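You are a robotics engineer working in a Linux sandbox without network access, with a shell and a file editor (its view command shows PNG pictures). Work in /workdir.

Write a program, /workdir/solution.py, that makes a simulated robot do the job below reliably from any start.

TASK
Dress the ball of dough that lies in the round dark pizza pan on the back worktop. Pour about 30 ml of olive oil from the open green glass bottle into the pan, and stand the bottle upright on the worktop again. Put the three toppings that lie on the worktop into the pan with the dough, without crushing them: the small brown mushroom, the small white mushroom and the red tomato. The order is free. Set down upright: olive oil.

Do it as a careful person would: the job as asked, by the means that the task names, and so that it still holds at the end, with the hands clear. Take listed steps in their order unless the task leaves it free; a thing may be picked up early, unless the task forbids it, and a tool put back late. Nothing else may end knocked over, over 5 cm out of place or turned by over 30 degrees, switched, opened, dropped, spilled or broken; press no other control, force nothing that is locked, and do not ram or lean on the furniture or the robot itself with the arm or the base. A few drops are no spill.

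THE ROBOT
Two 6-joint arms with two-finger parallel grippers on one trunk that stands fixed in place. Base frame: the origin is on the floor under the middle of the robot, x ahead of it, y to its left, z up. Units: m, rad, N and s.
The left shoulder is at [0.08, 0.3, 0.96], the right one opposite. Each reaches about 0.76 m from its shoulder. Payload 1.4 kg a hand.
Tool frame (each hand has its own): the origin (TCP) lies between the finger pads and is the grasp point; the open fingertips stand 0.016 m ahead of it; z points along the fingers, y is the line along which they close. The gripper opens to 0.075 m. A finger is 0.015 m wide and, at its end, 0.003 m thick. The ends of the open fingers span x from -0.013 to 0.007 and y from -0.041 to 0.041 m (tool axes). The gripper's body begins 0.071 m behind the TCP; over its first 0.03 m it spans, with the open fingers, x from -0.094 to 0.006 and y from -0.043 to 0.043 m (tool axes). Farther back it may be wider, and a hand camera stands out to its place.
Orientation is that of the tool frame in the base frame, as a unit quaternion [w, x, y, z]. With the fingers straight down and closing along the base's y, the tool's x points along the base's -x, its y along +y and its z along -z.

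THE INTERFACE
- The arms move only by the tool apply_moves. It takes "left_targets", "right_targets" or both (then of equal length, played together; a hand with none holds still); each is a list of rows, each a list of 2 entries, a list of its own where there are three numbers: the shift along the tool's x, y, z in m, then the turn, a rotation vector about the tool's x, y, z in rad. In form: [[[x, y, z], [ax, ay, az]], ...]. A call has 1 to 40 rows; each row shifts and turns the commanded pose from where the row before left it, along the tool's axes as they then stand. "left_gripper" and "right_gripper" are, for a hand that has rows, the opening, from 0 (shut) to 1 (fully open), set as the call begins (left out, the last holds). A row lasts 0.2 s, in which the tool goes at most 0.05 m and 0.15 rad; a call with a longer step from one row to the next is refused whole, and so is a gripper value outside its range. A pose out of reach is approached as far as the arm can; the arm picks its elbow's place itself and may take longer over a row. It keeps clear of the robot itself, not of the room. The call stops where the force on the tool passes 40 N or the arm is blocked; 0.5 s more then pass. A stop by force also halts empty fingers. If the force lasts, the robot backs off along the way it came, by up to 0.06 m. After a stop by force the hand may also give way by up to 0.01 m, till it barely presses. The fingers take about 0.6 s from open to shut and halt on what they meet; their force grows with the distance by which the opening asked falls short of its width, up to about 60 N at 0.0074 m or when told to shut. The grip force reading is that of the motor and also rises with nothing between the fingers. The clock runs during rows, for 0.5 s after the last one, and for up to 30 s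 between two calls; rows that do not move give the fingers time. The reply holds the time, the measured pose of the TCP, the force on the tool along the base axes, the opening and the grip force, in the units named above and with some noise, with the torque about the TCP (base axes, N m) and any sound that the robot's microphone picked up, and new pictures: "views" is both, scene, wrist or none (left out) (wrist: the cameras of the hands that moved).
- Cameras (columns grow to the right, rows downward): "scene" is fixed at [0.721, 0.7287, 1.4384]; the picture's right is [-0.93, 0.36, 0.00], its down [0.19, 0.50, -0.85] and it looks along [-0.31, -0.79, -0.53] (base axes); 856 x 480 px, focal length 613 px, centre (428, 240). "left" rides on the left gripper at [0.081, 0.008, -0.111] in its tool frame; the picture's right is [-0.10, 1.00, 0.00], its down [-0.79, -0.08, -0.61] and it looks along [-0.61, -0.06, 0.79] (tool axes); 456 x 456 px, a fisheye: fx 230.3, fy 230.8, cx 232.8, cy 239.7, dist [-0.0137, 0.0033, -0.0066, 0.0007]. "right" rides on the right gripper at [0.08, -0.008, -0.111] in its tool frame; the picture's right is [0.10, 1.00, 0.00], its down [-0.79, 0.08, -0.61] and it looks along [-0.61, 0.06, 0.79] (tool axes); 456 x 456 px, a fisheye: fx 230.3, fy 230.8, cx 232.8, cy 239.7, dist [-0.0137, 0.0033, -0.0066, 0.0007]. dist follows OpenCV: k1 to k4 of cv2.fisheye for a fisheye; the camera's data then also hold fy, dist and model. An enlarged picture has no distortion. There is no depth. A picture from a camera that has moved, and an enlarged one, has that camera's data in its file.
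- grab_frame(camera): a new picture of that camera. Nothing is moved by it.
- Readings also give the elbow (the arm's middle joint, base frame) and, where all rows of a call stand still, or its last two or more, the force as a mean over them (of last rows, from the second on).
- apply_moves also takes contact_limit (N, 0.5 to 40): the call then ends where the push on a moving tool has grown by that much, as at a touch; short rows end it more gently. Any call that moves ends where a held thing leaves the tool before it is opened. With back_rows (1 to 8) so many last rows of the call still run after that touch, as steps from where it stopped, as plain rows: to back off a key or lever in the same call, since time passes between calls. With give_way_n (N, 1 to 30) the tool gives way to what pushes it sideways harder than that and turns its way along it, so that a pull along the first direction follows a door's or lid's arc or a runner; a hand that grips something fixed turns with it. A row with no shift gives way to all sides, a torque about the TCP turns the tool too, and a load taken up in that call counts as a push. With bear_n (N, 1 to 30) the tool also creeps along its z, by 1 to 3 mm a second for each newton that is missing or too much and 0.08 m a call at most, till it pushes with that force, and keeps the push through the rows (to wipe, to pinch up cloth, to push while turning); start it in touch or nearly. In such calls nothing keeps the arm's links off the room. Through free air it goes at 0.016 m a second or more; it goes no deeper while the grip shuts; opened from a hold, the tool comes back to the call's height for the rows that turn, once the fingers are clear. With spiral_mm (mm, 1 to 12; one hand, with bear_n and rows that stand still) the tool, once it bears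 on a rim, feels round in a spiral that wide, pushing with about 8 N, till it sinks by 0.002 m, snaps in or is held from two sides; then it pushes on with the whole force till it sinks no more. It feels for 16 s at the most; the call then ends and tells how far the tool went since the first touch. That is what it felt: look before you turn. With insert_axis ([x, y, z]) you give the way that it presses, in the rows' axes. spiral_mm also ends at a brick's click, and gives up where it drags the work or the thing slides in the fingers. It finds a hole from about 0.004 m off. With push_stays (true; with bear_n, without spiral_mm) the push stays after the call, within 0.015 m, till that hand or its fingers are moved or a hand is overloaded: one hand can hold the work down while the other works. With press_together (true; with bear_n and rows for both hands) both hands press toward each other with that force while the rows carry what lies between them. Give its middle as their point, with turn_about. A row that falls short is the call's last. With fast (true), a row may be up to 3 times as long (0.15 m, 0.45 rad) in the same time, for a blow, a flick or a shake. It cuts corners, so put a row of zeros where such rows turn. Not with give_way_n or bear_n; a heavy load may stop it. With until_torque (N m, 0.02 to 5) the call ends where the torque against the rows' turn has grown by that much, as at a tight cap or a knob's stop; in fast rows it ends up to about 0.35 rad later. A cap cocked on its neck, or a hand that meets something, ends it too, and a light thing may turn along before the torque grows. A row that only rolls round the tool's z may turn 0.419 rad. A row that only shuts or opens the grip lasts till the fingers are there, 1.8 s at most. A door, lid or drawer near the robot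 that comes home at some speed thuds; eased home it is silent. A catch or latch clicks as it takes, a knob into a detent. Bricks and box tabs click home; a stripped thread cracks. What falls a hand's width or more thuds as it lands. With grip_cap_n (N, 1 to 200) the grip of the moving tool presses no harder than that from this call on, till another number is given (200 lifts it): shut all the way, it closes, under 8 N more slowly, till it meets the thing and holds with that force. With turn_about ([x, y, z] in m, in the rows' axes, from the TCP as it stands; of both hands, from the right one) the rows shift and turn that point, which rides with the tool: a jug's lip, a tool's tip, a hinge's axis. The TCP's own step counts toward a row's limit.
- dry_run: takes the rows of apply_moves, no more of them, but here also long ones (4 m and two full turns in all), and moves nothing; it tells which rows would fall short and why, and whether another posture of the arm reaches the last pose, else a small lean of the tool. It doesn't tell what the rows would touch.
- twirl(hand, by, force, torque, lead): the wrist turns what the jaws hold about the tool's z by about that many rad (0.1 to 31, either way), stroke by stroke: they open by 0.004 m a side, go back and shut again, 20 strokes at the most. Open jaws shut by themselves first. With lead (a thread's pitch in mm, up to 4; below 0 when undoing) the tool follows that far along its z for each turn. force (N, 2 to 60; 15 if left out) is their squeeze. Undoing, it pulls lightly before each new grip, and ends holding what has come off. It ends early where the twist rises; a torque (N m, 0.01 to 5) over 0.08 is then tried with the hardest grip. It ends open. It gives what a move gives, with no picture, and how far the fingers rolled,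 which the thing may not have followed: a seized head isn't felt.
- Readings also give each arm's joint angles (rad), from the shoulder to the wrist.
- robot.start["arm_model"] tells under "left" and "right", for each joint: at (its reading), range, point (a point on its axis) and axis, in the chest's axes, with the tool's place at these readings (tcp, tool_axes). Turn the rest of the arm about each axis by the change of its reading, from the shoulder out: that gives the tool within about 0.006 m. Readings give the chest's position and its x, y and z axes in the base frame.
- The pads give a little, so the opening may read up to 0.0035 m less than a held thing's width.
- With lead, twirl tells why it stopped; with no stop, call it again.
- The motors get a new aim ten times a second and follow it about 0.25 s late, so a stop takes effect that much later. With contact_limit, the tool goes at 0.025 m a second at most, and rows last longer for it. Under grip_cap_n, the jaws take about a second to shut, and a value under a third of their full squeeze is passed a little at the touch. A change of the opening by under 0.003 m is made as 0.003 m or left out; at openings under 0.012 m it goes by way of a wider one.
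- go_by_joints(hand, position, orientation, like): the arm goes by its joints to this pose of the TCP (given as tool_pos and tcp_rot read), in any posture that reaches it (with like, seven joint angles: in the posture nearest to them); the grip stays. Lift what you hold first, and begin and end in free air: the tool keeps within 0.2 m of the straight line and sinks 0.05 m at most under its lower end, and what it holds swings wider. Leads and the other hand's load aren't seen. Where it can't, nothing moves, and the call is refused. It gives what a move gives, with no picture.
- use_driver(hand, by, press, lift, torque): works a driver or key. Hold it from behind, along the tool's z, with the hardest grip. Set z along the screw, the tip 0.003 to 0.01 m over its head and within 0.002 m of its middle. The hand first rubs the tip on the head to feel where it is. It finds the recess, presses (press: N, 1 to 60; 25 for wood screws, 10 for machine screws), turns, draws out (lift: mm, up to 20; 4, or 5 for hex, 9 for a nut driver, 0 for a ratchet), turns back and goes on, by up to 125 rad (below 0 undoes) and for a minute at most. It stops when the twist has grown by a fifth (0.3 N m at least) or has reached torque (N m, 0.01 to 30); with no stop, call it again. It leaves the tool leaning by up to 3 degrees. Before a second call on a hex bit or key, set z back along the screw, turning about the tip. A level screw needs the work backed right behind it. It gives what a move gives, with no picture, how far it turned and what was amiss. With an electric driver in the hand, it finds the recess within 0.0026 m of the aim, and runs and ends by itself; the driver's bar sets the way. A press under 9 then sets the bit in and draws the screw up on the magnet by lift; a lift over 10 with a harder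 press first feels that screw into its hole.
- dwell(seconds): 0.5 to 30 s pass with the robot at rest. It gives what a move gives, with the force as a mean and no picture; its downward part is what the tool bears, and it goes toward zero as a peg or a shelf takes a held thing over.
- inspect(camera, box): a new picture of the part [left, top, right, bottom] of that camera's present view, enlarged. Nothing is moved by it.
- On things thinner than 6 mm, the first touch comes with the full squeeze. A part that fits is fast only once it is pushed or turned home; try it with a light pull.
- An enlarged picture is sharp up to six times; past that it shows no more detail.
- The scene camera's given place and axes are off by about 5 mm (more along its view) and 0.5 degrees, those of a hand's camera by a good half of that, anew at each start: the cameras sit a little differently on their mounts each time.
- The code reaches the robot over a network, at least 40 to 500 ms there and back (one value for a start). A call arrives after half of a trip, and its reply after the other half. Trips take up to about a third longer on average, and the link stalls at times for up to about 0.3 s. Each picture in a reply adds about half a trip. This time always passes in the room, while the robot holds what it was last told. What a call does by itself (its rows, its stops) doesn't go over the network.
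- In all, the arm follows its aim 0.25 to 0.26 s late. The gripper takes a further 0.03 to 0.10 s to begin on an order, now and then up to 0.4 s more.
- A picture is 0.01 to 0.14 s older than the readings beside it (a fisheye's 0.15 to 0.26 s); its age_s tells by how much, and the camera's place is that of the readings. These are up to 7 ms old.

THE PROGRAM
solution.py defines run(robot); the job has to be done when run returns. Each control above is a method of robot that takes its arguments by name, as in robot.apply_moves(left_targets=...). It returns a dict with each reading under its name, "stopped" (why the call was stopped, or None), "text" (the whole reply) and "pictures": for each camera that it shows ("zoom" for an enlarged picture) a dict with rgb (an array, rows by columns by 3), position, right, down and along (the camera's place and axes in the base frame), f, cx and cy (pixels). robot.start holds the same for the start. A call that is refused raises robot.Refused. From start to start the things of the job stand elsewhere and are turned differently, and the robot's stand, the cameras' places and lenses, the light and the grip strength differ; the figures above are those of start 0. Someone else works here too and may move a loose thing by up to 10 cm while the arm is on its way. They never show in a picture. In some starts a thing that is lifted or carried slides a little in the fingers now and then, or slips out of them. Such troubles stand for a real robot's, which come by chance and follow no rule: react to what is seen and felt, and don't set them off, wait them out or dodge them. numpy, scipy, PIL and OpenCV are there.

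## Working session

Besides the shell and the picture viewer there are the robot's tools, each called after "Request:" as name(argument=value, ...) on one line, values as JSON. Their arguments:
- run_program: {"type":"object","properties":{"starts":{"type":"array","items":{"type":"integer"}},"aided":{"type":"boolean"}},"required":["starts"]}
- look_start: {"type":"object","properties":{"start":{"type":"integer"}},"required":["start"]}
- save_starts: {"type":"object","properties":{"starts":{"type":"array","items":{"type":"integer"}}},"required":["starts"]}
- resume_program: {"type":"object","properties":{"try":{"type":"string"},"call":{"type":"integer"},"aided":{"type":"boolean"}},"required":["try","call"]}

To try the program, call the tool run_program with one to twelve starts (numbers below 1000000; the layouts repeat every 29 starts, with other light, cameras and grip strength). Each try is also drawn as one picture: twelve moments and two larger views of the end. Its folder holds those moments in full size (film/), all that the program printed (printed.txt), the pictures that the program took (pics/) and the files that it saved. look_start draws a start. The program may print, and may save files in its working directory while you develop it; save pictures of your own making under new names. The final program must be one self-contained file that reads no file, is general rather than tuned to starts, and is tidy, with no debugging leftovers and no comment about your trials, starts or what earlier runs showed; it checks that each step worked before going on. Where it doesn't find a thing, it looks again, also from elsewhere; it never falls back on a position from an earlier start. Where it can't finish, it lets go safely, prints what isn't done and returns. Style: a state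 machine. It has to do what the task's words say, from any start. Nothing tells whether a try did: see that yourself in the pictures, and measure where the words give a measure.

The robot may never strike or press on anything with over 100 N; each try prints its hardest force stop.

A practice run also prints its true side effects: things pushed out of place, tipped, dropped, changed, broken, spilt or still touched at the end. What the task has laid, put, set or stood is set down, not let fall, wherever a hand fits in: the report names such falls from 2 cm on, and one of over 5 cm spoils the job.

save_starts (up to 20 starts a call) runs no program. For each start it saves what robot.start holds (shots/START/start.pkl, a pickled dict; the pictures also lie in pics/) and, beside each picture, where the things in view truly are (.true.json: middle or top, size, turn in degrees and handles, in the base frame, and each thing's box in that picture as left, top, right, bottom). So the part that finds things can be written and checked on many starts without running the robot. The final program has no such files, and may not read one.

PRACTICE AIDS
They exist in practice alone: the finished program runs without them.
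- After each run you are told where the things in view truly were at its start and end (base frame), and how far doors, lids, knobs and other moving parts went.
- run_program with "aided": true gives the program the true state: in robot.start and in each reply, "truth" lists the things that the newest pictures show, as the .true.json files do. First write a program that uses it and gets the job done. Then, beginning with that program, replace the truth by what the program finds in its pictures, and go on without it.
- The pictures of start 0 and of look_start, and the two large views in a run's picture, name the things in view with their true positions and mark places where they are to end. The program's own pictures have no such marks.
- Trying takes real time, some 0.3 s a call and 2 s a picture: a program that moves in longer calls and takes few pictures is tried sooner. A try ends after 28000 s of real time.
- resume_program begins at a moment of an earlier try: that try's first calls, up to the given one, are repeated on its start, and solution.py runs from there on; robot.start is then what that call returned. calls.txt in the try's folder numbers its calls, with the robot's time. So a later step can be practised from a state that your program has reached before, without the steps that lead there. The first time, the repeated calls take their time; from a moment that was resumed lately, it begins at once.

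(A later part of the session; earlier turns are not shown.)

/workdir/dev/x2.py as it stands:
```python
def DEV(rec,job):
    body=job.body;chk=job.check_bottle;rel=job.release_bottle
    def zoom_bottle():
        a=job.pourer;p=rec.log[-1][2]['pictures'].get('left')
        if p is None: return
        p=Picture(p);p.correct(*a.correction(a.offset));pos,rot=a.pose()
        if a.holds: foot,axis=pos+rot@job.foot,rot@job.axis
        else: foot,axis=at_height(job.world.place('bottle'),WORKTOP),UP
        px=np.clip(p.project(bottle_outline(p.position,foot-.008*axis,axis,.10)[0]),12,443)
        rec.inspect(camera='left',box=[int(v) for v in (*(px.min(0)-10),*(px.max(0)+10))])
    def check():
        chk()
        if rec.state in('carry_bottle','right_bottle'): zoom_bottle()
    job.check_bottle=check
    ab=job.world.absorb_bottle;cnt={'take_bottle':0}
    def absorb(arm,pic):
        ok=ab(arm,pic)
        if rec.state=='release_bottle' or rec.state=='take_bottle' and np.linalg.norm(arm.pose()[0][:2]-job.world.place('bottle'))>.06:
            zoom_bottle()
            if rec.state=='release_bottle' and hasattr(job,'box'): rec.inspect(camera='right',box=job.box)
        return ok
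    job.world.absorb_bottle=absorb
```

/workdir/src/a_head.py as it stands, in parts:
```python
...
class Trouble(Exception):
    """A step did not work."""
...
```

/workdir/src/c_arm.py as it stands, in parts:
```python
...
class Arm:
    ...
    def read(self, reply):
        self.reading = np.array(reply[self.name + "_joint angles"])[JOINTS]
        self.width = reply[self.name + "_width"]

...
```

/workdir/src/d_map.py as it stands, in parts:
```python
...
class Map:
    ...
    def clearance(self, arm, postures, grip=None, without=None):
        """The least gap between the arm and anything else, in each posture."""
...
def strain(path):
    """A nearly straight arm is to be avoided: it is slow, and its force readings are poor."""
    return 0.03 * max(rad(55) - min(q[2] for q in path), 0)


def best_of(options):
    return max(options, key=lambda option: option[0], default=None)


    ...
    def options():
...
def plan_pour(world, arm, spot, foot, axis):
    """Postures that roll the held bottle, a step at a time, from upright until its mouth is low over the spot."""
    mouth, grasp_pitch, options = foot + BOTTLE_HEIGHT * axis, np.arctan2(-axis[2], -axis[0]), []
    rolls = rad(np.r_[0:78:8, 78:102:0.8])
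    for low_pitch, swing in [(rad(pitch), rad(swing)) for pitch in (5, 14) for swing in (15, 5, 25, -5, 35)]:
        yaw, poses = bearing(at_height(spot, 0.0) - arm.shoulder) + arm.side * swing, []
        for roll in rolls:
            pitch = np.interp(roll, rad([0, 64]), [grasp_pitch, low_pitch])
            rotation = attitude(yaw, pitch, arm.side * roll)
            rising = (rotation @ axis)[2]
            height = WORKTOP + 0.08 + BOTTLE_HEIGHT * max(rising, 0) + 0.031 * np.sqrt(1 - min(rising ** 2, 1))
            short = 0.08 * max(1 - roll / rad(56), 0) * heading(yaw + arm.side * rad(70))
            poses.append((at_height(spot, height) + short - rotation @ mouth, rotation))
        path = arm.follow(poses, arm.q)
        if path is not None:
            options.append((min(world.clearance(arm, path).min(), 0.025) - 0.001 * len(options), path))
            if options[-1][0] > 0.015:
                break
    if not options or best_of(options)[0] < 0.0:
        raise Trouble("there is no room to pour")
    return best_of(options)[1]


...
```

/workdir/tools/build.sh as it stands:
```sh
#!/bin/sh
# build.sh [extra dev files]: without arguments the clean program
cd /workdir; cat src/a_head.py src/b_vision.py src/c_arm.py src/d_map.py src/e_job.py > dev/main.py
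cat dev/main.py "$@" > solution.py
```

```bash
cd /workdir; cat dev/p1.py; cat dev/lev.py; cat dev/pud.py; cat dev/tr.py; cat dev/trb.py; cat dev/show.py
```

```text
import sys;sys.path.insert(0,'dev')
from main import *
import pickle,json,glob,time
np.set_printoptions(precision=3,suppress=True,linewidth=200)
def layout(s):
    T={}
    for f in glob.glob(f'shots/{s}/pics/*.true.json'):
        for t in json.load(open(f))['things']:
            n=t['name']
            if n=='mushroom': n='brown' if t['centre'][1]>0 else 'white'
            n={'dough ball':'dough','olive oil bottle':'bottle','pizza pan':'pan'}.get(n,n)
            if 'centre' in t:T[n]=np.array(t['centre'])[:2]
    return T
def sim(s,T,rng,verbose=True):
    st=pickle.load(open(f'shots/{s}/start.pkl','rb'));arms=Arm('left',st),Arm('right',st);w=Map(arms);L,R=arms
    for a in arms: a.offset=rng.normal(size=6)*rad([.7,1,1,3,2,2.5]);a.aim=a.reading=a.home
    for n in(*ROUND,'bottle'): w.put(n,T[n],.01)
    w.pan_from_dough=np.zeros(2);w.posts=[T['pan0']+[.103,.241],T['pan0']+[.187,.39]];out=[]
    def go(a,q,tag):
        if q is None: raise Trouble(tag+' ik')
        try: p=plan_route(w,a,q)
        except Trouble: raise Trouble(tag+' route')
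        g=w.clearance(a,dense([a.q]+p)).min();a.aim=a.reading=q-a.offset
        if g<.008: out.append(f'[{tag} {len(p)} {g*1e3:.0f}]')
    try:
        spot=plan_pour_spot(w,L)
        views = [(rad(yaw), rad(e), d) for e in (48,42) for d in (0.36, 0.32) for yaw in (68,56,80,44)]
        go(R,plan_view(w,R,at_height(spot,PAN_FLOOR),views),'watch');out.append('W%.0f/%.0f'%(np.degrees(np.arcsin(-R.pose()[1][2,2])),np.degrees(bearing(R.pose()[1][:,2]))))
        rot,h=plan_bottle_grasp(w,L);pose=bottle_grasp_pose(w,rot,h)
        out.append(f'B h{h} sw{np.degrees(bearing(rot[:,2])-bearing(pose[0]-L.shoulder)):.0f}')
        go(L,L.solve(*backed(*pose,.09)),'preB')
        foot=(at_height(T['bottle'],WORKTOP)-pose[0])@rot;axis=UP@rot
        hs=np.array([0.018, 0.05, 0.08, 0.11, 0.135, 0.165, 0.187]);L.holds='bottle';L.grip=gripping(.06,np.c_[foot+hs[:,None]*axis,np.interp(hs,*BOTTLE.T)+.002])
        ql=L.solve(*lifted(*pose,.07));L.aim=ql-L.offset
        tilts=plan_pour(w,L,spot,foot,axis);out.append('P%.0f j6 %.0f p%.0f e%.0f'%(w.clearance(L,tilts).min()*1e3,np.degrees(tilts[-1][5]),np.degrees(np.arcsin(-L.pose(tilts[-1])[1][2,2])),np.degrees(min(q[2] for q in tilts))))
        go(L,tilts[0],'carry');st_=plan_stand(w,L,at_height(T['bottle'],WORKTOP),lambda f:(f-rot@foot,rot));out.append('S%.0f'%(np.linalg.norm(st_[:2]-T['bottle'])*1e3));go(L,L.solve(*lifted(*pose,.06)),'back');L.holds=None;L.grip=FINGERS
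        L.aim=L.solve(*backed(*pose,.09))-L.offset
        go(L,L.home+L.offset,'homeL');go(R,R.home+R.offset,'homeR')
        for n in TOPPINGS:
            a,rot=plan_topping_grasp(w,n);m=topping_grasp_pose(w,n,rot)[0];pitch=np.arcsin(-rot[2,2]);o=arms[a is L]
            go(o,o.home+o.offset,'clear')
            path=a.follow([backed(m,rot,.09),(m,rot),lifted(m,rot)]);g=w.clearance(a,dense(path),FINGERS,without=n).min()
            go(a,path[0],'pre'+n);a.aim=path[2]-a.offset;a.holds=n;a.grip=gripping(2*ROUND[n].radius,np.r_[0,0,0,ROUND[n].radius])
            spots=[(plan_spot(w,a,n,pitch+c,np.zeros(3)),c) for c in rad([0,-7,7,-14,14])]
            sp=best_of([(x[0]-.04*abs(c),x[1],c) for x,c in spots if x])
            if sp is None: raise Trouble('no spot '+n)
            go(a,a.solve(*lifted(*sp[1])),'to'+n);a.holds=None;a.grip=FINGERS;w.put(n,sp[1][0],.01)
            a.aim=(lambda q:q if q is not None else a.solve(*backed(*sp[1],.05)))(a.solve(*backed(*sp[1],.08)))-a.offset
            out.append(f"| {n[0]}{a.name[0].upper()} p{np.degrees(pitch):.0f}{np.degrees(sp[2]):+.0f} sw{np.degrees(bearing(rot[:,2])-bearing(m-a.shoulder)):.0f} g{g*1e3:.0f} e{np.degrees(path[1][2]):.0f} @{np.degrees(bearing(sp[1][0][:2]-w.pan)):.0f} s{sp[0]*1e3:.0f}")
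        for a in arms: go(a,a.home+a.offset,'end')
    except Trouble as e:
        out.append('FAIL '+str(e));print(s,' '.join(out));return False
    if verbose: print(s,' '.join(out))
    return True
if __name__=='__main__':
  for s in range(29):
    T=layout(s);T['pan0']=T['pan'];t=time.time();sim(s,T,np.random.default_rng(s))
  print(time.time()-t)
import sys;sys.path.insert(0,'dev')
from main import *
import pickle
np.set_printoptions(precision=3,suppress=True,linewidth=200)
RES=0.0003
def rect(p,foot,axis,z0=-0.008,z1=0.125,half=0.036):
    v=p.position-foot;e1=unit(v-axis*(v@axis));e2=np.cross(axis,e1)
    y,z=np.meshgrid(np.arange(-half,half,RES),np.arange(z1,z0,-RES))
    d=v@e1;R=0.0305
    # unwrap the near wall
    x=np.sqrt(np.maximum(R*R-y*y,0))
    im=p.sample(p.rgb,p.project(foot+y[...,None]*e2+x[...,None]*e1+z[...,None]*axis))[...,::-1]
    im=np.clip(255*(im/max(np.percentile(im,70)*2.2,60))**.7,0,255).astype(np.uint8).copy()
    for k in range(0,125,5):
        r=int(round((z1-k/1e3)/RES));im[r,:(22 if k%10==0 else 10)]=(0,255,255);im[r,-(22 if k%10==0 else 10):]=(0,255,255)
        if k%10==0:cv2.putText(im,str(k),(0,r-2),0,.38,(0,255,255))
    return im
def views(run):
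    L=pickle.load(open(f'runs/{run}/log.pkl','rb'));arms=Arm('left',L[0][2]),Arm('right',L[0][2]);out=[]
    for i,(n,kw,r,note) in enumerate(L[1:-1],1):
        if 'left_joint angles' in r:
            for a in arms:a.read(r)
        if n=='grab_frame' and kw['camera']=='left' and note['state'] in('take_bottle','carry_bottle','stand_bottle','release_bottle'):
            x=L[i+1][3]['x'];p=Picture(r['pictures']['left']);p.correct(*arms[0].correction(x[:6]))
            pos,rot=arms[0].pose(arms[0].reading+x[:6])
            if note['arms']['left'][4]: f,a,q=measure_bottle(p,pos+rot@note['foot'],rot@note['axis'],.008,.05,up_to=.085)
            else: f,a,q=measure_bottle(p,at_height(x[20:22],WORKTOP),UP,.005,.015)
            out.append((i,note['state'],p,f,a,q))
    return out
if __name__=='__main__':
    rows=[]
    for run in sys.argv[1:]:
        V=views(run);ims=[]
        for i,st,p,f,a,q in V[:2]+V[-5:]:
            im=rect(p,f,a);cv2.putText(im,f'{i} {st[:5]} {q:.2f} t{np.degrees(np.arccos(a[2])):.1f}',(30,12),0,.45,(255,255,255));ims.append(im)
        rows.append(np.hstack(ims))
    cv2.imwrite('view/a.png',np.vstack(rows))
import sys;sys.path.insert(0,'dev')
from main import *
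import pickle
np.set_printoptions(precision=3,suppress=True,linewidth=200)
def zooms(run):
    L=pickle.load(open(f'runs/{run}/log.pkl','rb'));arms=Arm('left',L[0][2]),Arm('right',L[0][2]);out=[];t=0
    for i,(n,kw,r,note) in enumerate(L[1:],1):
        if 'left_joint angles' in r:
            for a in arms:a.read(r)
        t=r.get('time_s',t)
        if n=='inspect' and kw['camera']=='right':
            p=Picture(r['pictures']['zoom']);p.correct(*arms[1].correction(note['x'][6:12]))
            rot=arms[0].pose(arms[0].reading+note['x'][:6])[1]
            out.append(dict(i=i,t=t,pic=p,note=note,tilt=np.degrees(np.arccos((rot@note['axis'])[2])),j6=np.degrees(arms[0].reading[5]),aim6=np.degrees(note['arms']['left'][0][5])))
    return L,out
if __name__=='__main__':
  rows=[]
  for run in sys.argv[1:]:
    L,Z=zooms(run);k=[z['note']['state'] for z in Z].index('dose');n=Z[k]['note']
    P=Puddle(n['pan'],n['spot'],Z[k-3]['pic']);print(run,Z[0]['pic'].size,Z[0]['pic'].focal);ims=[];s=''
    for j,z in enumerate(Z[k-3:]):
        v=P.volume(z['pic']);s+=f"{z['t']:.0f}s {z['tilt']:.1f} {v:.1f} | "
        im=(255*(z['pic'].sample(z['pic'].rgb,z['pic'].project(P.points))/255)**.7).astype(np.uint8)[...,::-1].copy()
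        cv2.drawContours(im,cv2.findContours(P.wet.astype(np.uint8),cv2.RETR_EXTERNAL,cv2.CHAIN_APPROX_SIMPLE)[0],-1,(0,0,255),1);cv2.putText(im,f'{v:.1f}',(3,14),0,.5,(0,255,255));ims.append(im)
    print(s);rows.append(np.hstack([ims[int(j)] for j in np.linspace(2,len(ims)-1,8).round()]))
  cv2.imwrite('view/a.png',np.vstack(rows))
import sys;sys.path.insert(0,'dev')
from main import *
import pickle
np.set_printoptions(precision=1,suppress=True,linewidth=200)
def trace(run,states=('take_topping','place_topping','recover'),lo=0,hi=9999):
    L=pickle.load(open(f'runs/{run}/log.pkl','rb'));arms=Arm('left',L[0][2]),Arm('right',L[0][2]);w=Map(arms);A=dict(zip(('left','right'),arms))
    for i,(n,kw,r,note) in enumerate(L[1:],1):
        if 'left_joint angles' in r:
            for a in arms:a.read(r)
        if note['state'] not in states or not lo<=i<=hi: continue
        nx=L[min(i+1,len(L)-1)][3];w.state=nx['x'];w.pan=nx['pan'];tg=note['target']
        h=kw.get('camera') or ('left' if 'left_targets' in kw else 'right')
        if h not in A: continue
        a=A[h];pos,rot=a.pose(a.reading+w.state[w.slot[h]]);s=f"{i} {note['state'][:5]} {tg} {n[:4]} {h[0]} w{a.width*1e3:.1f} tcp{pos*1e3}"
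        if n=='apply_moves':
            if h+'_gripper' in kw: s+=f" grip {kw[h+'_gripper']*75:.0f} F{r[h+'_gripper_force']}"
            if r['stopped']: s+=r['stopped']
            elif h+'_gripper' not in kw: continue
        else:
            est=pos+rot@nx['held'] if nx['arms'][h][4] else w.middle(tg)
            T=[t for t in r.get('truth',[]) if t['name']==('tomato' if tg=='tomato' else 'mushroom')]
            if T:
                t=min(T,key=lambda t:np.linalg.norm(t['centre']-est));s+=f" true{np.array(t['centre'])*1e3} tilt{t.get('tilt')} z{t.get('foot_top_z')} est-true{(est-t['centre'])*1e3}"
            if nx['arms'][h][4]: s+=f" held{nx['held']*1e3} meas{nx['measured']*1e3 if nx['measured'] is not None and len(nx['measured'])==3 and np.ndim(nx['measured'][0])==0 else None}"
            s+=f" off{np.degrees(w.state[w.slot[h]])}" if not nx['arms'][h][4] else ''
        print(s)
if __name__=='__main__':
    trace(sys.argv[1],lo=int(sys.argv[2]) if len(sys.argv)>2 else 0,hi=int(sys.argv[3]) if len(sys.argv)>3 else 9999)
import sys;sys.path.insert(0,'dev')
from main import *
import pickle
np.set_printoptions(precision=1,suppress=True,linewidth=200)
def trace(run,every=False):
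    L=pickle.load(open(f'runs/{run}/log.pkl','rb'));arms=Arm('left',L[0][2]),Arm('right',L[0][2]);a=arms[0];prev=None
    for i,(n,kw,r,note) in enumerate(L[1:],1):
        if 'left_joint angles' in r: a.read(r)
        if note['target']!='bottle': continue
        nx=L[min(i+1,len(L)-1)][3];pos,rot=a.pose(a.reading+nx['x'][:6]);T=[t for t in r.get('truth',[]) if t['name']=='olive oil bottle']
        s=f"{i} {note['state'][:7]} {n[:4]} {kw.get('camera','')[:1]} w{a.width*1e3:.1f}"
        if r.get('stopped'): print(s,r['stopped'][:70])
        if T and n in('grab_frame','inspect'):
            t=T[0];c=np.array(t['centre'])
            if nx['arms']['left'][4]:
                ax=rot@nx['axis'];est=pos+rot@nx['foot']+.099*ax;rel=(c-pos)@rot
                if n=='inspect' and not every and prev is not None and np.linalg.norm(rel-prev)<.003: continue
                prev=rel;s+=f" true{c*1e3} tilt {t['tilt']} est tilt {np.degrees(np.arccos(ax[2])):.1f} est-true{(est-c)*1e3} in tool{rel*1e3}"
                if kw['camera']=='left' and nx['measured'] is not None: f,x,q=nx['measured'];s+=f" meas foot{f*1e3} lean {np.degrees(np.arctan2(-x[2],-x[0])):.1f} {np.degrees(x[1]):.1f} q{q:.2f} | foot{nx['foot']*1e3} lean {np.degrees(np.arctan2(-nx['axis'][2],-nx['axis'][0])):.1f}"
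            else: s+=f" true{c*1e3} tilt {t['tilt']} est-true{(nx['x'][20:22]-c[:2])*1e3} tcp{pos*1e3}"
            print(s)
if __name__=='__main__':
    for run in sys.argv[1:]: print(run);trace(run)
from data import *
def show(run,idx,out='view/a.png',scale=1.0,cols=4):
    st,F=frames(run);ims=[]
    for f in F:
        if f['i'] not in idx: continue
        p=Picture(f['data']);a=Arm(f['h'],st);a.reading=f['q'];x=f['note']['x'];p.correct(*a.correction(x[:6] if f['h']=='left' else x[6:12]))
        im=(255*(p.rgb[...,::-1]/255)**.75).astype(np.uint8).copy();im=cv2.resize(im,None,fx=scale,fy=scale);w=Map((Arm('left',st),Arm('right',st)));w.state=x;w.pan=f['note']['pan']
        for n in ROUND:
            cv2.drawMarker(im,tuple((scale*p.project(w.middle(n))).astype(int)),(255,255,0),0,8)
            for s in find_round(p,n,w.middle(n)):
                pt=s.point(p);d=np.linalg.norm(s.offset);way=unit(pt-p.position);lv=unit(np.cross(way,UP));pl=np.array([lv,flatness(ROUND[n],way)*np.cross(way,lv)])
                ring=p.project(p.position+way+np.tan(np.arcsin(ROUND[n].radius/d))*heading(np.linspace(0,6.3,24))[:,:2]@pl)
                for u in ring: cv2.circle(im,tuple((scale*(u+.5)).astype(int)),1,(0,255,0),-1)
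                cv2.putText(im,f'{n[0]}{s.quality:.2f}',tuple((scale*ring[6*list(ROUND).index(n)]).astype(int)),0,.4,(0,255,255))
        cv2.putText(im,f"{f['i']} {f['state']} age{f['data'].get('age_s')}",(3,14),0,.5,(0,255,255));ims.append(im)
    while len(ims)%cols and len(ims)>cols: ims.append(0*ims[0])
    cv2.imwrite(out,np.vstack([np.hstack(ims[k:k+cols]) for k in range(0,len(ims),cols)]))
if __name__=='__main__': show(sys.argv[1],[int(a) for a in sys.argv[2:]])
```

```bash
cd /workdir; python - <<'E'
import re
s=open('src/d_map.py').read()
s=s.replace("""            options.append((min(world.clearance(arm, path).min(), 0.025) - 0.001 * len(options), path))
            if options[-1][0] > 0.015:
                break
    if not options or best_of(options)[0] < 0.0:
        raise Trouble("there is no room to pour")""","""            gap = min(world.clearance(arm, path).min(), 0.025)
            if gap > 0.003:
                options.append((gap - strain(path) - 0.001 * len(options), path))
                if options[-1][0] > 0.015:
                    break
    if not options:
        raise Trouble("there is no room to pour")""")
open('src/d_map.py','w').write(s)
E
tools/build.sh dev/hook.py dev/x2.py; python dev/p1.py | cut -c1-75
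```

```text
0 W53/44 B h0.11 sw-0 P16 j6 -99 p5 e38 S0 | wR p51+0 sw0 g42 e125 @-120 s1
1 W53/56 B h0.095 sw-0 P16 j6 -100 p5 e89 S0 | wR p58+0 sw0 g41 e97 @-120 s
2 W53/44 B h0.11 sw0 P16 j6 -99 p5 e38 S0 | wR p51+0 sw0 g42 e120 @-120 s17
3 W53/56 B h0.095 sw-0 P16 j6 -100 p5 e74 S0 | wR p58+0 sw0 g41 e112 @-120 
4 W53/56 B h0.095 sw0 P16 j6 -100 p5 e98 S0 | wR p58+0 sw-0 g41 e111 @-120 
5 W53/56 B h0.11 sw-0 P16 j6 -99 p5 e46 S0 | wR p58+0 sw0 g41 e119 @-135 s1
6 W53/56 B h0.095 sw-0 P16 j6 -100 p5 e60 S0 | wR p58+0 sw-0 g41 e111 @-135
7 W53/56 B h0.095 sw24 P16 j6 -100 p5 e89 S0 | wR p58+0 sw-0 g41 e138 @-120
8 W53/44 B h0.095 sw12 P16 j6 -100 p5 e54 S0 | wR p51+0 sw0 g42 e120 @-120 
9 W53/56 B h0.095 sw24 P16 j6 -100 p5 e76 S0 | wR p58+0 sw0 g41 e124 @-120 
10 W53/56 B h0.095 sw-35 P16 j6 -100 p5 e100 S0 | wR p58+0 sw0 g41 e144 @-1
11 W53/44 B h0.102 sw-0 P16 j6 -99 p5 e50 S0 | wR p51+0 sw0 g42 e97 @-120 s
12 W53/56 B h0.095 sw0 P16 j6 -100 p5 e74 S0 | wR p58+0 sw0 g41 e103 @-120 
13 W53/56 B h0.095 sw12 P16 j6 -100 p5 e85 S0 | wR p58+0 sw0 g41 e91 @-135 
14 W53/56 B h0.095 sw-0 P17 j6 -100 p5 e98 S0 | wR p58+0 sw-0 g41 e135 @-12
15 W53/56 B h0.102 sw23 P16 j6 -100 p5 e105 S0 | wR p58+0 sw0 g41 e125 @-12
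16 W53/56 B h0.11 sw0 P16 j6 -100 p5 e88 S0 | wR p58+0 sw0 g41 e130 @-120 s
17 W53/56 B h0.11 sw-0 P16 j6 -100 p5 e63 S0 | wR p58+0 sw0 g41 e127 @-120 
18 W53/56 B h0.095 sw12 P16 j6 -100 p5 e89 S0 | wR p58+0 sw-0 g41 e122 @-12
19 W53/56 B h0.11 sw0 P16 j6 -100 p5 e77 S0 | wR p58+0 sw-0 g41 e128 @-120 
20 W53/56 B h0.095 sw24 P16 j6 -100 p5 e85 S0 | wR p58+0 sw-0 g41 e124 @-13
21 W53/56 B h0.102 sw-0 P16 j6 -100 p5 e83 S0 | wR p58+0 sw0 g41 e132 @-120
22 W53/56 B h0.102 sw12 P16 j6 -100 p5 e95 S0 | wR p58+0 sw0 g41 e135 @-120
23 W53/56 B h0.11 sw0 P16 j6 -100 p5 e90 S0 | wR p58+0 sw-0 g41 e124 @-120 
24 W53/56 B h0.095 sw24 P16 j6 -100 p5 e76 S0 | wR p58+0 sw0 g41 e129 @-120
25 W53/56 B h0.095 sw0 P16 j6 -100 p5 e74 S0 | wR p58+0 sw0 g41 e112 @-120 
26 W53/56 B h0.11 sw0 P16 j6 -100 p5 e78 S0 | wR p58+0 sw0 g41 e147 @-120 s
27 W53/56 B h0.095 sw0 P16 j6 -100 p5 e88 S0 | wR p58+0 sw0 g41 e120 @-120 
28 W53/56 B h0.11 sw0 P16 j6 -100 p5 e90 S0 | wR p58+0 sw0 g41 e133 @-120 s
2.4736382961273193
```

Request:
run_program(starts=[29,31,1,7,8,15], aided=true)

```text
start 29: the program ran to its end; ended at 348 s after 251 calls; force stops 0; side effects: none; picture: runs/015_start29/film.png
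truly, at the start (base frame, m): olive oil bottle middle [0.586, 0.326, 0.919], turned 132.0 degrees; pizza pan middle [0.67, 0.0, 0.831], turned -90.0 degrees; back counter worktop top [0.748, -0.305, 0.82], turned -90.0 degrees; mushroom middle [0.478, 0.275, 0.842], turned -149.0 degrees; mushroom middle [0.469, -0.258, 0.842], turned 11.0 degrees; tomato middle [0.638, -0.349, 0.846], turned 178.0 degrees; mixer bowl middle [0.68, 0.617, 0.936], turned -90.0 degrees; stand mixer beater middle [0.68, 0.635, 0.951], turned to 0.0 degrees (shut 0.0, open 180.0); lid middle [0.7, 0.4, 0.828], turned -90.0 degrees; top left back counter drawer middle [0.688, 0.484, 0.709], slid to 0.0 (shut 0.0, open 0.455); dough ball middle [0.67, 0.0, 0.844]; middle back counter cupboard door middle [0.497, -0.403, 0.47], turned to 0.0 degrees (shut 0.0, open 94.0)
truly, at the end (base frame, m): olive oil bottle middle [0.584, 0.323, 0.919], turned 133.0 degrees; pizza pan middle [0.67, 0.0, 0.831], turned -90.0 degrees; back counter worktop top [0.748, -0.305, 0.82], turned -90.0 degrees; mushroom middle [0.609, 0.091, 0.846], turned -166.0 degrees; mushroom middle [0.617, -0.09, 0.846], turned 28.0 degrees; tomato middle [0.568, -0.004, 0.85], turned -146.0 degrees
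truly, parts that move: stand mixer beater turns from 0 (shut) to 180 (open) degrees: 0 at the start, 0 to 0 on the way, 0 at the end; top left back counter drawer slides from 0 (shut) to 455 (open) mm: 0 at the start, 0 to 0 on the way, 0 at the end; middle back counter cupboard door turns from 0 (shut) to 94 (open) degrees: 0 at the start, 0 to 0 on the way, 0 at the end; pepper mill head turns from 0 (shut) to 360 (open) degrees: 0 at the start, 0 to 0 on the way, 0 at the end; stand mixer head turns from 0 (shut) to 50 (open) degrees: -0 at the start, -0 to -0 on the way, -0 at the end; stand mixer speed dial turns from 0 (shut) to 120 (open) degrees: 0 at the start, 0 to 0 on the way, 0 at the end; second left back counter drawer slides from 0 (shut) to 455 (open) mm: 0 at the start, 0 to 0 on the way, 0 at the end; left back counter cupboard door turns from 0 (shut) to 94 (open) degrees: 0 at the start, 0 to 0 on the way, 0 at the end
Done, with about 31 ml of oil.

start 31: the program ran to its end; ended at 404 s after 267 calls; force stops 0; side effects: none; picture: runs/015_start31/film.png
truly, at the start (base frame, m): olive oil bottle middle [0.641, 0.248, 0.919], turned -116.0 degrees; pizza pan middle [0.67, 0.0, 0.831], turned -90.0 degrees; back counter worktop top [0.748, -0.305, 0.82], turned -90.0 degrees; mushroom middle [0.504, 0.272, 0.842], turned 157.0 degrees; mushroom middle [0.49, -0.307, 0.842], turned -89.0 degrees; tomato middle [0.61, -0.322, 0.846], turned 177.0 degrees; pepper mill middle [0.773, 0.241, 0.871], turned -90.0 degrees; pepper mill head middle [0.773, 0.241, 0.943], turned to 0.0 degrees (shut 0.0, open 360.0); top left back counter drawer middle [0.688, 0.484, 0.709], slid to 0.0 (shut 0.0, open 0.455); dough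 ball middle [0.67, 0.0, 0.844]; middle back counter cupboard door middle [0.497, -0.403, 0.47], turned to 0.0 degrees (shut 0.0, open 94.0); mixer bowl middle [0.68, 0.617, 0.936], turned -90.0 degrees; stand mixer beater middle [0.68, 0.635, 0.951], turned to 0.0 degrees (shut 0.0, open 180.0)
truly, at the end (base frame, m): olive oil bottle middle [0.64, 0.249, 0.919], turned -115.0 degrees; pizza pan middle [0.67, 0.0, 0.831], turned -90.0 degrees; back counter worktop top [0.748, -0.305, 0.82], turned -90.0 degrees; mushroom middle [0.648, 0.093, 0.846], turned 122.0 degrees; mushroom middle [0.604, -0.074, 0.846], turned -65.0 degrees; tomato middle [0.571, 0.021, 0.85], turned -163.0 degrees
truly, parts that move: pepper mill head turns from 0 (shut) to 360 (open) degrees: 0 at the start, 0 to 0 on the way, 0 at the end; top left back counter drawer slides from 0 (shut) to 455 (open) mm: 0 at the start, 0 to 0 on the way, 0 at the end; middle back counter cupboard door turns from 0 (shut) to 94 (open) degrees: 0 at the start, 0 to 0 on the way, 0 at the end; stand mixer beater turns from 0 (shut) to 180 (open) degrees: 0 at the start, 0 to 0 on the way, 0 at the end; stand mixer speed dial turns from 0 (shut) to 120 (open) degrees: 0 at the start, 0 to 0 on the way, 0 at the end; stand mixer head turns from 0 (shut) to 50 (open) degrees: -0 at the start, -0 to -0 on the way, -0 at the end; second left back counter drawer slides from 0 (shut) to 455 (open) mm: 0 at the start, 0 to 0 on the way, 0 at the end; left back counter cupboard door turns from 0 (shut) to 94 (open) degrees: 0 at the start, 0 to 0 on the way, 0 at the end
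take_topping: the brown mushroom is not where it was
Done, with about 31 ml of oil.

start 1: the program ran to its end; ended at 347 s after 251 calls; force stops 0; side effects: none; picture: runs/015_start1/film.png
truly, at the start (base frame, m): olive oil bottle middle [0.515, 0.298, 0.919], turned -30.0 degrees; pizza pan middle [0.57, 0.0, 0.831], turned -90.0 degrees; back counter worktop top [0.648, -0.305, 0.82], turned -90.0 degrees; mushroom middle [0.377, 0.205, 0.842], turned -88.0 degrees; mushroom middle [0.537, -0.291, 0.842], turned -98.0 degrees; tomato middle [0.668, -0.317, 0.846], turned -20.0 degrees; lid middle [0.6, 0.4, 0.828], turned -90.0 degrees; dough ball middle [0.57, 0.0, 0.844]; pepper mill middle [0.673, 0.241, 0.871], turned -90.0 degrees; pepper mill head middle [0.673, 0.241, 0.943], turned to 0.0 degrees (shut 0.0, open 360.0); top left back counter drawer middle [0.588, 0.484, 0.709], slid to 0.0 (shut 0.0, open 0.455); middle back counter cupboard door middle [0.397, -0.403, 0.47], turned to 0.0 degrees (shut 0.0, open 94.0); mixer bowl middle [0.58, 0.617, 0.936], turned -90.0 degrees; stand mixer beater middle [0.58, 0.635, 0.951], turned to 0.0 degrees (shut 0.0, open 180.0)
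truly, at the end (base frame, m): olive oil bottle middle [0.513, 0.295, 0.919], turned -24.0 degrees; pizza pan middle [0.57, 0.0, 0.831], turned -90.0 degrees; back counter worktop top [0.648, -0.305, 0.82], turned -90.0 degrees; mushroom middle [0.532, 0.102, 0.846], turned -94.0 degrees; mushroom middle [0.507, -0.097, 0.846], turned -74.0 degrees; tomato middle [0.466, -0.006, 0.85], turned 17.0 degrees; pepper mill head middle [0.673, 0.241, 0.943], turned to 0.0 degrees (shut 0.0, open 360.0); lid middle [0.6, 0.4, 0.828], turned -90.0 degrees
truly, parts that move: pepper mill head turns from 0 (shut) to 360 (open) degrees: 0 at the start, 0 to 0 on the way, 0 at the end; top left back counter drawer slides from 0 (shut) to 455 (open) mm: 0 at the start, 0 to 0 on the way, 0 at the end; middle back counter cupboard door turns from 0 (shut) to 94 (open) degrees: 0 at the start, 0 to 0 on the way, 0 at the end; stand mixer beater turns from 0 (shut) to 180 (open) degrees: 0 at the start, 0 to 0 on the way, 0 at the end; stand mixer speed dial turns from 0 (shut) to 120 (open) degrees: 0 at the start, 0 to 0 on the way, 0 at the end; stand mixer head turns from 0 (shut) to 50 (open) degrees: -0 at the start, -0 to -0 on the way, -0 at the end; left back counter cupboard door turns from 0 (shut) to 94 (open) degrees: 0 at the start, 0 to 0 on the way, 0 at the end; second left back counter drawer slides from 0 (shut) to 455 (open) mm: 0 at the start, 0 to 0 on the way, 0 at the end
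Done, with about 31 ml of oil.

start 7: the program ran to its end; ended at 376 s after 246 calls; force stops 0; side effects: none; picture: runs/015_start7/film.png
truly, at the start (base frame, m): olive oil bottle middle [0.575, 0.337, 0.919], turned 5.0 degrees; pizza pan middle [0.57, 0.0, 0.831], turned -90.0 degrees; back counter worktop top [0.648, -0.305, 0.82], turned -90.0 degrees; mushroom middle [0.462, 0.342, 0.842], turned -117.0 degrees; mushroom middle [0.375, -0.236, 0.842], turned -52.0 degrees; tomato middle [0.53, -0.322, 0.846], turned 57.0 degrees; mixer bowl middle [0.58, 0.617, 0.936], turned -90.0 degrees; stand mixer beater middle [0.58, 0.635, 0.951], turned to 0.0 degrees (shut 0.0, open 180.0); lid middle [0.6, 0.4, 0.828], turned -90.0 degrees; top left back counter drawer middle [0.588, 0.484, 0.709], slid to 0.0 (shut 0.0, open 0.455); dough ball middle [0.57, 0.0, 0.844]; stand mixer middle [0.65, 0.635, 0.932], turned -90.0 degrees; second left back counter drawer middle [0.588, 0.484, 0.581], slid to 0.0 (shut 0.0, open 0.455); stand mixer head middle [0.661, 0.635, 1.106], turned to -0.0 degrees (shut 0.0, open 50.0); middle back counter cupboard door middle [0.397, -0.403, 0.47], turned to 0.0 degrees (shut 0.0, open 94.0)
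truly, at the end (base frame, m): olive oil bottle middle [0.573, 0.336, 0.919], turned 8.0 degrees; pizza pan middle [0.57, 0.0, 0.831], turned -90.0 degrees; back counter worktop top [0.648, -0.305, 0.82], turned -90.0 degrees; mushroom middle [0.518, 0.093, 0.846], turned -148.0 degrees; mushroom middle [0.497, -0.1, 0.846], turned -38.0 degrees; tomato middle [0.463, -0.007, 0.85], turned 96.0 degrees; pepper mill head middle [0.673, 0.241, 0.943], turned to 0.0 degrees (shut 0.0, open 360.0); lid middle [0.6, 0.4, 0.828], turned -90.0 degrees; pepper mill middle [0.673, 0.241, 0.871], turned -90.0 degrees
truly, parts that move: stand mixer beater turns from 0 (shut) to 180 (open) degrees: 0 at the start, 0 to 0 on the way, 0 at the end; top left back counter drawer slides from 0 (shut) to 455 (open) mm: 0 at the start, 0 to 0 on the way, 0 at the end; second left back counter drawer slides from 0 (shut) to 455 (open) mm: 0 at the start, 0 to 0 on the way, 0 at the end; stand mixer head turns from 0 (shut) to 50 (open) degrees: -0 at the start, -0 to -0 on the way, -0 at the end; middle back counter cupboard door turns from 0 (shut) to 94 (open) degrees: 0 at the start, 0 to 0 on the way, 0 at the end; pepper mill head turns from 0 (shut) to 360 (open) degrees: 0 at the start, 0 to 0 on the way, 0 at the end; stand mixer speed dial turns from 0 (shut) to 120 (open) degrees: 0 at the start, 0 to 0 on the way, 0 at the end; left back counter cupboard door turns from 0 (shut) to 94 (open) degrees: 0 at the start, 0 to 0 on the way, 0 at the end
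Done, with about 32 ml of oil.

start 8: the program ran to its end; ended at 527 s after 306 calls; force stops 0; side effects: none; picture: runs/015_start8/film.png
truly, at the start (base frame, m): olive oil bottle middle [0.65, 0.222, 0.919], turned -150.0 degrees; pizza pan middle [0.67, 0.0, 0.831], turned -90.0 degrees; back counter worktop top [0.748, -0.305, 0.82], turned -90.0 degrees; mushroom middle [0.525, 0.286, 0.842], turned -83.0 degrees; mushroom middle [0.487, -0.275, 0.842], turned 132.0 degrees; tomato middle [0.67, -0.277, 0.846], turned -67.0 degrees; lid middle [0.7, 0.4, 0.828], turned -90.0 degrees; pepper mill middle [0.773, 0.241, 0.871], turned -90.0 degrees; pepper mill head middle [0.773, 0.241, 0.943], turned to 0.0 degrees (shut 0.0, open 360.0); top left back counter drawer middle [0.688, 0.484, 0.709], slid to 0.0 (shut 0.0, open 0.455); dough ball middle [0.67, 0.0, 0.844]; mixer bowl middle [0.68, 0.617, 0.936], turned -90.0 degrees; middle back counter cupboard door middle [0.497, -0.403, 0.47], turned to 0.0 degrees (shut 0.0, open 94.0); stand mixer beater middle [0.68, 0.635, 0.951], turned to 0.0 degrees (shut 0.0, open 180.0)
truly, at the end (base frame, m): olive oil bottle middle [0.634, 0.222, 0.919], turned -161.0 degrees; pizza pan middle [0.67, 0.0, 0.831], turned -90.0 degrees; back counter worktop top [0.748, -0.305, 0.82], turned -90.0 degrees; mushroom middle [0.627, 0.109, 0.846], turned -95.0 degrees; mushroom middle [0.577, -0.057, 0.846], turned 155.0 degrees; tomato middle [0.558, 0.036, 0.856], turned -71.0 degrees
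truly, parts that move: pepper mill head turns from 0 (shut) to 360 (open) degrees: 0 at the start, 0 to 0 on the way, 0 at the end; top left back counter drawer slides from 0 (shut) to 455 (open) mm: 0 at the start, 0 to 0 on the way, 0 at the end; middle back counter cupboard door turns from 0 (shut) to 94 (open) degrees: 0 at the start, 0 to 0 on the way, 0 at the end; stand mixer beater turns from 0 (shut) to 180 (open) degrees: 0 at the start, 0 to 0 on the way, 0 at the end; stand mixer speed dial turns from 0 (shut) to 120 (open) degrees: 0 at the start, 0 to 0 on the way, 0 at the end; second left back counter drawer slides from 0 (shut) to 455 (open) mm: 0 at the start, 0 to 0 on the way, 0 at the end; stand mixer head turns from 0 (shut) to 50 (open) degrees: -0 at the start, -0 to -0 on the way, -0 at the end; left back counter cupboard door turns from 0 (shut) to 94 (open) degrees: 0 at the start, 0 to 0 on the way, 0 at the end
take_bottle: stopped in row 6 (left hand): the held thing left the tool; the commanded pose is now the measured one
take_bottle: stopped in row 7 (left hand): the held thing left the tool; the commanded pose is now the measured one
place_topping: stopped in row 24 (right hand): the held thing left the tool; the commanded pose is now the measured one
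Done, with about 33 ml of oil.

start 15: the program ran to its end; ended at 307 s after 250 calls; force stops 0; side effects: none; picture: runs/015_start15/film.png
truly, at the start (base frame, m): olive oil bottle middle [0.4, 0.281, 0.919], turned -84.0 degrees; pizza pan middle [0.52, 0.05, 0.831], turned -90.0 degrees; back counter worktop top [0.598, -0.255, 0.82], turned -90.0 degrees; mushroom middle [0.396, 0.394, 0.842], turned 167.0 degrees; mushroom middle [0.434, -0.245, 0.842], turned 122.0 degrees; tomato middle [0.651, -0.267, 0.846], turned -63.0 degrees; pepper mill middle [0.623, 0.291, 0.871], turned -90.0 degrees; pepper mill head middle [0.623, 0.291, 0.943], turned to 0.0 degrees (shut 0.0, open 360.0); lid middle [0.55, 0.45, 0.828], turned -90.0 degrees; caper jar middle [0.707, 0.44, 0.886], turned -140.0 degrees; dough ball middle [0.52, 0.05, 0.844]; lid middle [0.707, 0.44, 0.949], turned -140.0 degrees; top left back counter drawer middle [0.538, 0.534, 0.709], slid to 0.0 (shut 0.0, open 0.455); mixer bowl middle [0.53, 0.667, 0.936], turned -90.0 degrees; second left back counter drawer middle [0.538, 0.534, 0.581], slid to 0.0 (shut 0.0, open 0.455); stand mixer beater middle [0.53, 0.685, 0.951], turned to 0.0 degrees (shut 0.0, open 180.0)
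truly, at the end (base frame, m): olive oil bottle middle [0.401, 0.261, 0.919], turned -85.0 degrees; pizza pan middle [0.52, 0.05, 0.831], turned -90.0 degrees; back counter worktop top [0.598, -0.255, 0.82], turned -90.0 degrees; mushroom middle [0.487, 0.156, 0.846], turned 132.0 degrees; mushroom middle [0.462, -0.045, 0.846], turned 146.0 degrees; tomato middle [0.416, 0.043, 0.85], turned -22.0 degrees; pepper mill head middle [0.623, 0.291, 0.943], turned to 0.0 degrees (shut 0.0, open 360.0); pepper mill middle [0.623, 0.291, 0.871], turned -90.0 degrees; lid middle [0.55, 0.45, 0.828], turned -90.0 degrees; dough ball middle [0.52, 0.05, 0.844]
truly, parts that move: pepper mill head turns from 0 (shut) to 360 (open) degrees: 0 at the start, 0 to 0 on the way, 0 at the end; top left back counter drawer slides from 0 (shut) to 455 (open) mm: 0 at the start, 0 to 0 on the way, 0 at the end; second left back counter drawer slides from 0 (shut) to 455 (open) mm: 0 at the start, 0 to 0 on the way, 0 at the end; stand mixer beater turns from 0 (shut) to 180 (open) degrees: 0 at the start, 0 to 0 on the way, 0 at the end; middle back counter cupboard door turns from 0 (shut) to 94 (open) degrees: 0 at the start, 0 to 0 on the way, 0 at the end; left back counter cupboard door turns from 0 (shut) to 94 (open) degrees: 0 at the start, 0 to 0 on the way, 0 at the end
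take_bottle: the left hand cannot get there
Done, with about 30 ml of oil.
```

```bash
cd /workdir; sed -i "s/w.pan=nx\['pan'\]/w.pan_from_dough=None if nx['pan'] is None else nx['pan']-w.place('dough')/" dev/tr.py; sed -i "s/w.pan=f\['note'\]\['pan'\]/w.pan_from_dough=np.zeros(2)/" dev/show.py; python dev/pud.py 015_start29 015_start31 015_start1 015_start7 015_start8 015_start15
```

```text
015_start29 [456 456] [409.2 409.2]
102s 89.5 0.0 | 104s 90.0 0.0 | 105s 91.0 0.4 | 107s 91.0 4.4 | 108s 91.0 7.6 | 110s 91.0 9.2 | 111s 90.9 11.5 | 112s 91.0 13.0 | 114s 91.5 14.1 | 115s 91.4 15.8 | 117s 92.1 17.7 | 118s 92.0 20.0 | 120s 92.1 22.0 | 121s 92.1 23.8 | 122s 92.1 25.3 | 124s 92.1 26.6 | 134s 86.2 31.1 | 179s 1.0 31.4 | 
015_start31 [456 456] [419.8 419.8]
104s 89.8 0.0 | 106s 90.6 0.0 | 108s 91.6 4.0 | 109s 91.6 9.5 | 111s 91.6 12.1 | 113s 91.6 14.9 | 114s 91.6 17.4 | 116s 91.6 19.0 | 118s 92.1 20.3 | 120s 92.1 21.8 | 121s 92.1 23.6 | 123s 92.1 25.5 | 125s 92.1 26.8 | 136s 86.2 30.8 | 178s 0.1 44.0 | 
015_start1 [456 456] [430.4 430.4]
98s 90.4 0.0 | 99s 91.2 0.0 | 101s 91.9 3.3 | 102s 91.9 6.7 | 104s 91.9 10.9 | 106s 91.9 13.9 | 107s 91.9 16.5 | 109s 91.9 18.5 | 110s 91.9 20.0 | 112s 92.4 21.1 | 114s 92.4 22.5 | 115s 92.4 24.3 | 117s 92.4 25.7 | 118s 92.4 26.8 | 129s 86.9 30.6 | 168s 0.9 25.4 | 
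015_start7 [456 456] [432.5 432.5]
109s 90.0 0.0 | 111s 90.6 0.2 | 113s 91.4 3.5 | 115s 91.7 8.2 | 117s 91.7 11.6 | 118s 91.8 15.6 | 120s 91.8 18.1 | 122s 91.8 19.8 | 124s 91.8 21.1 | 126s 92.3 22.1 | 128s 92.3 23.2 | 129s 92.8 24.7 | 131s 92.7 26.7 | 142s 87.0 31.9 | 180s 1.1 42.4 | 
015_start8 [456 456] [448.2 448.2]
229s 89.5 0.0 | 231s 90.2 0.0 | 233s 90.8 0.6 | 235s 91.0 4.1 | 238s 91.0 6.1 | 240s 91.0 8.0 | 242s 91.7 9.7 | 244s 91.7 13.7 | 246s 91.7 16.9 | 248s 91.7 19.1 | 250s 91.9 20.7 | 253s 92.2 22.0 | 255s 92.4 23.3 | 257s 92.7 25.2 | 259s 92.7 27.1 | 270s 86.8 33.3 | 313s 1.1 42.4 | 
015_start15 [456 456] [437. 437.]
99s 86.7 0.0 | 100s 87.8 0.0 | 101s 88.2 2.9 | 102s 88.7 8.0 | 103s 88.7 12.2 | 104s 88.7 13.7 | 106s 88.7 16.0 | 107s 88.7 18.2 | 108s 88.7 20.5 | 109s 88.7 22.3 | 110s 88.7 23.5 | 111s 88.7 24.6 | 112s 88.7 25.2 | 113s 88.7 26.2 | 114s 88.7 27.0 | 124s 82.8 30.0 | 155s 0.2 20.7 | 
```

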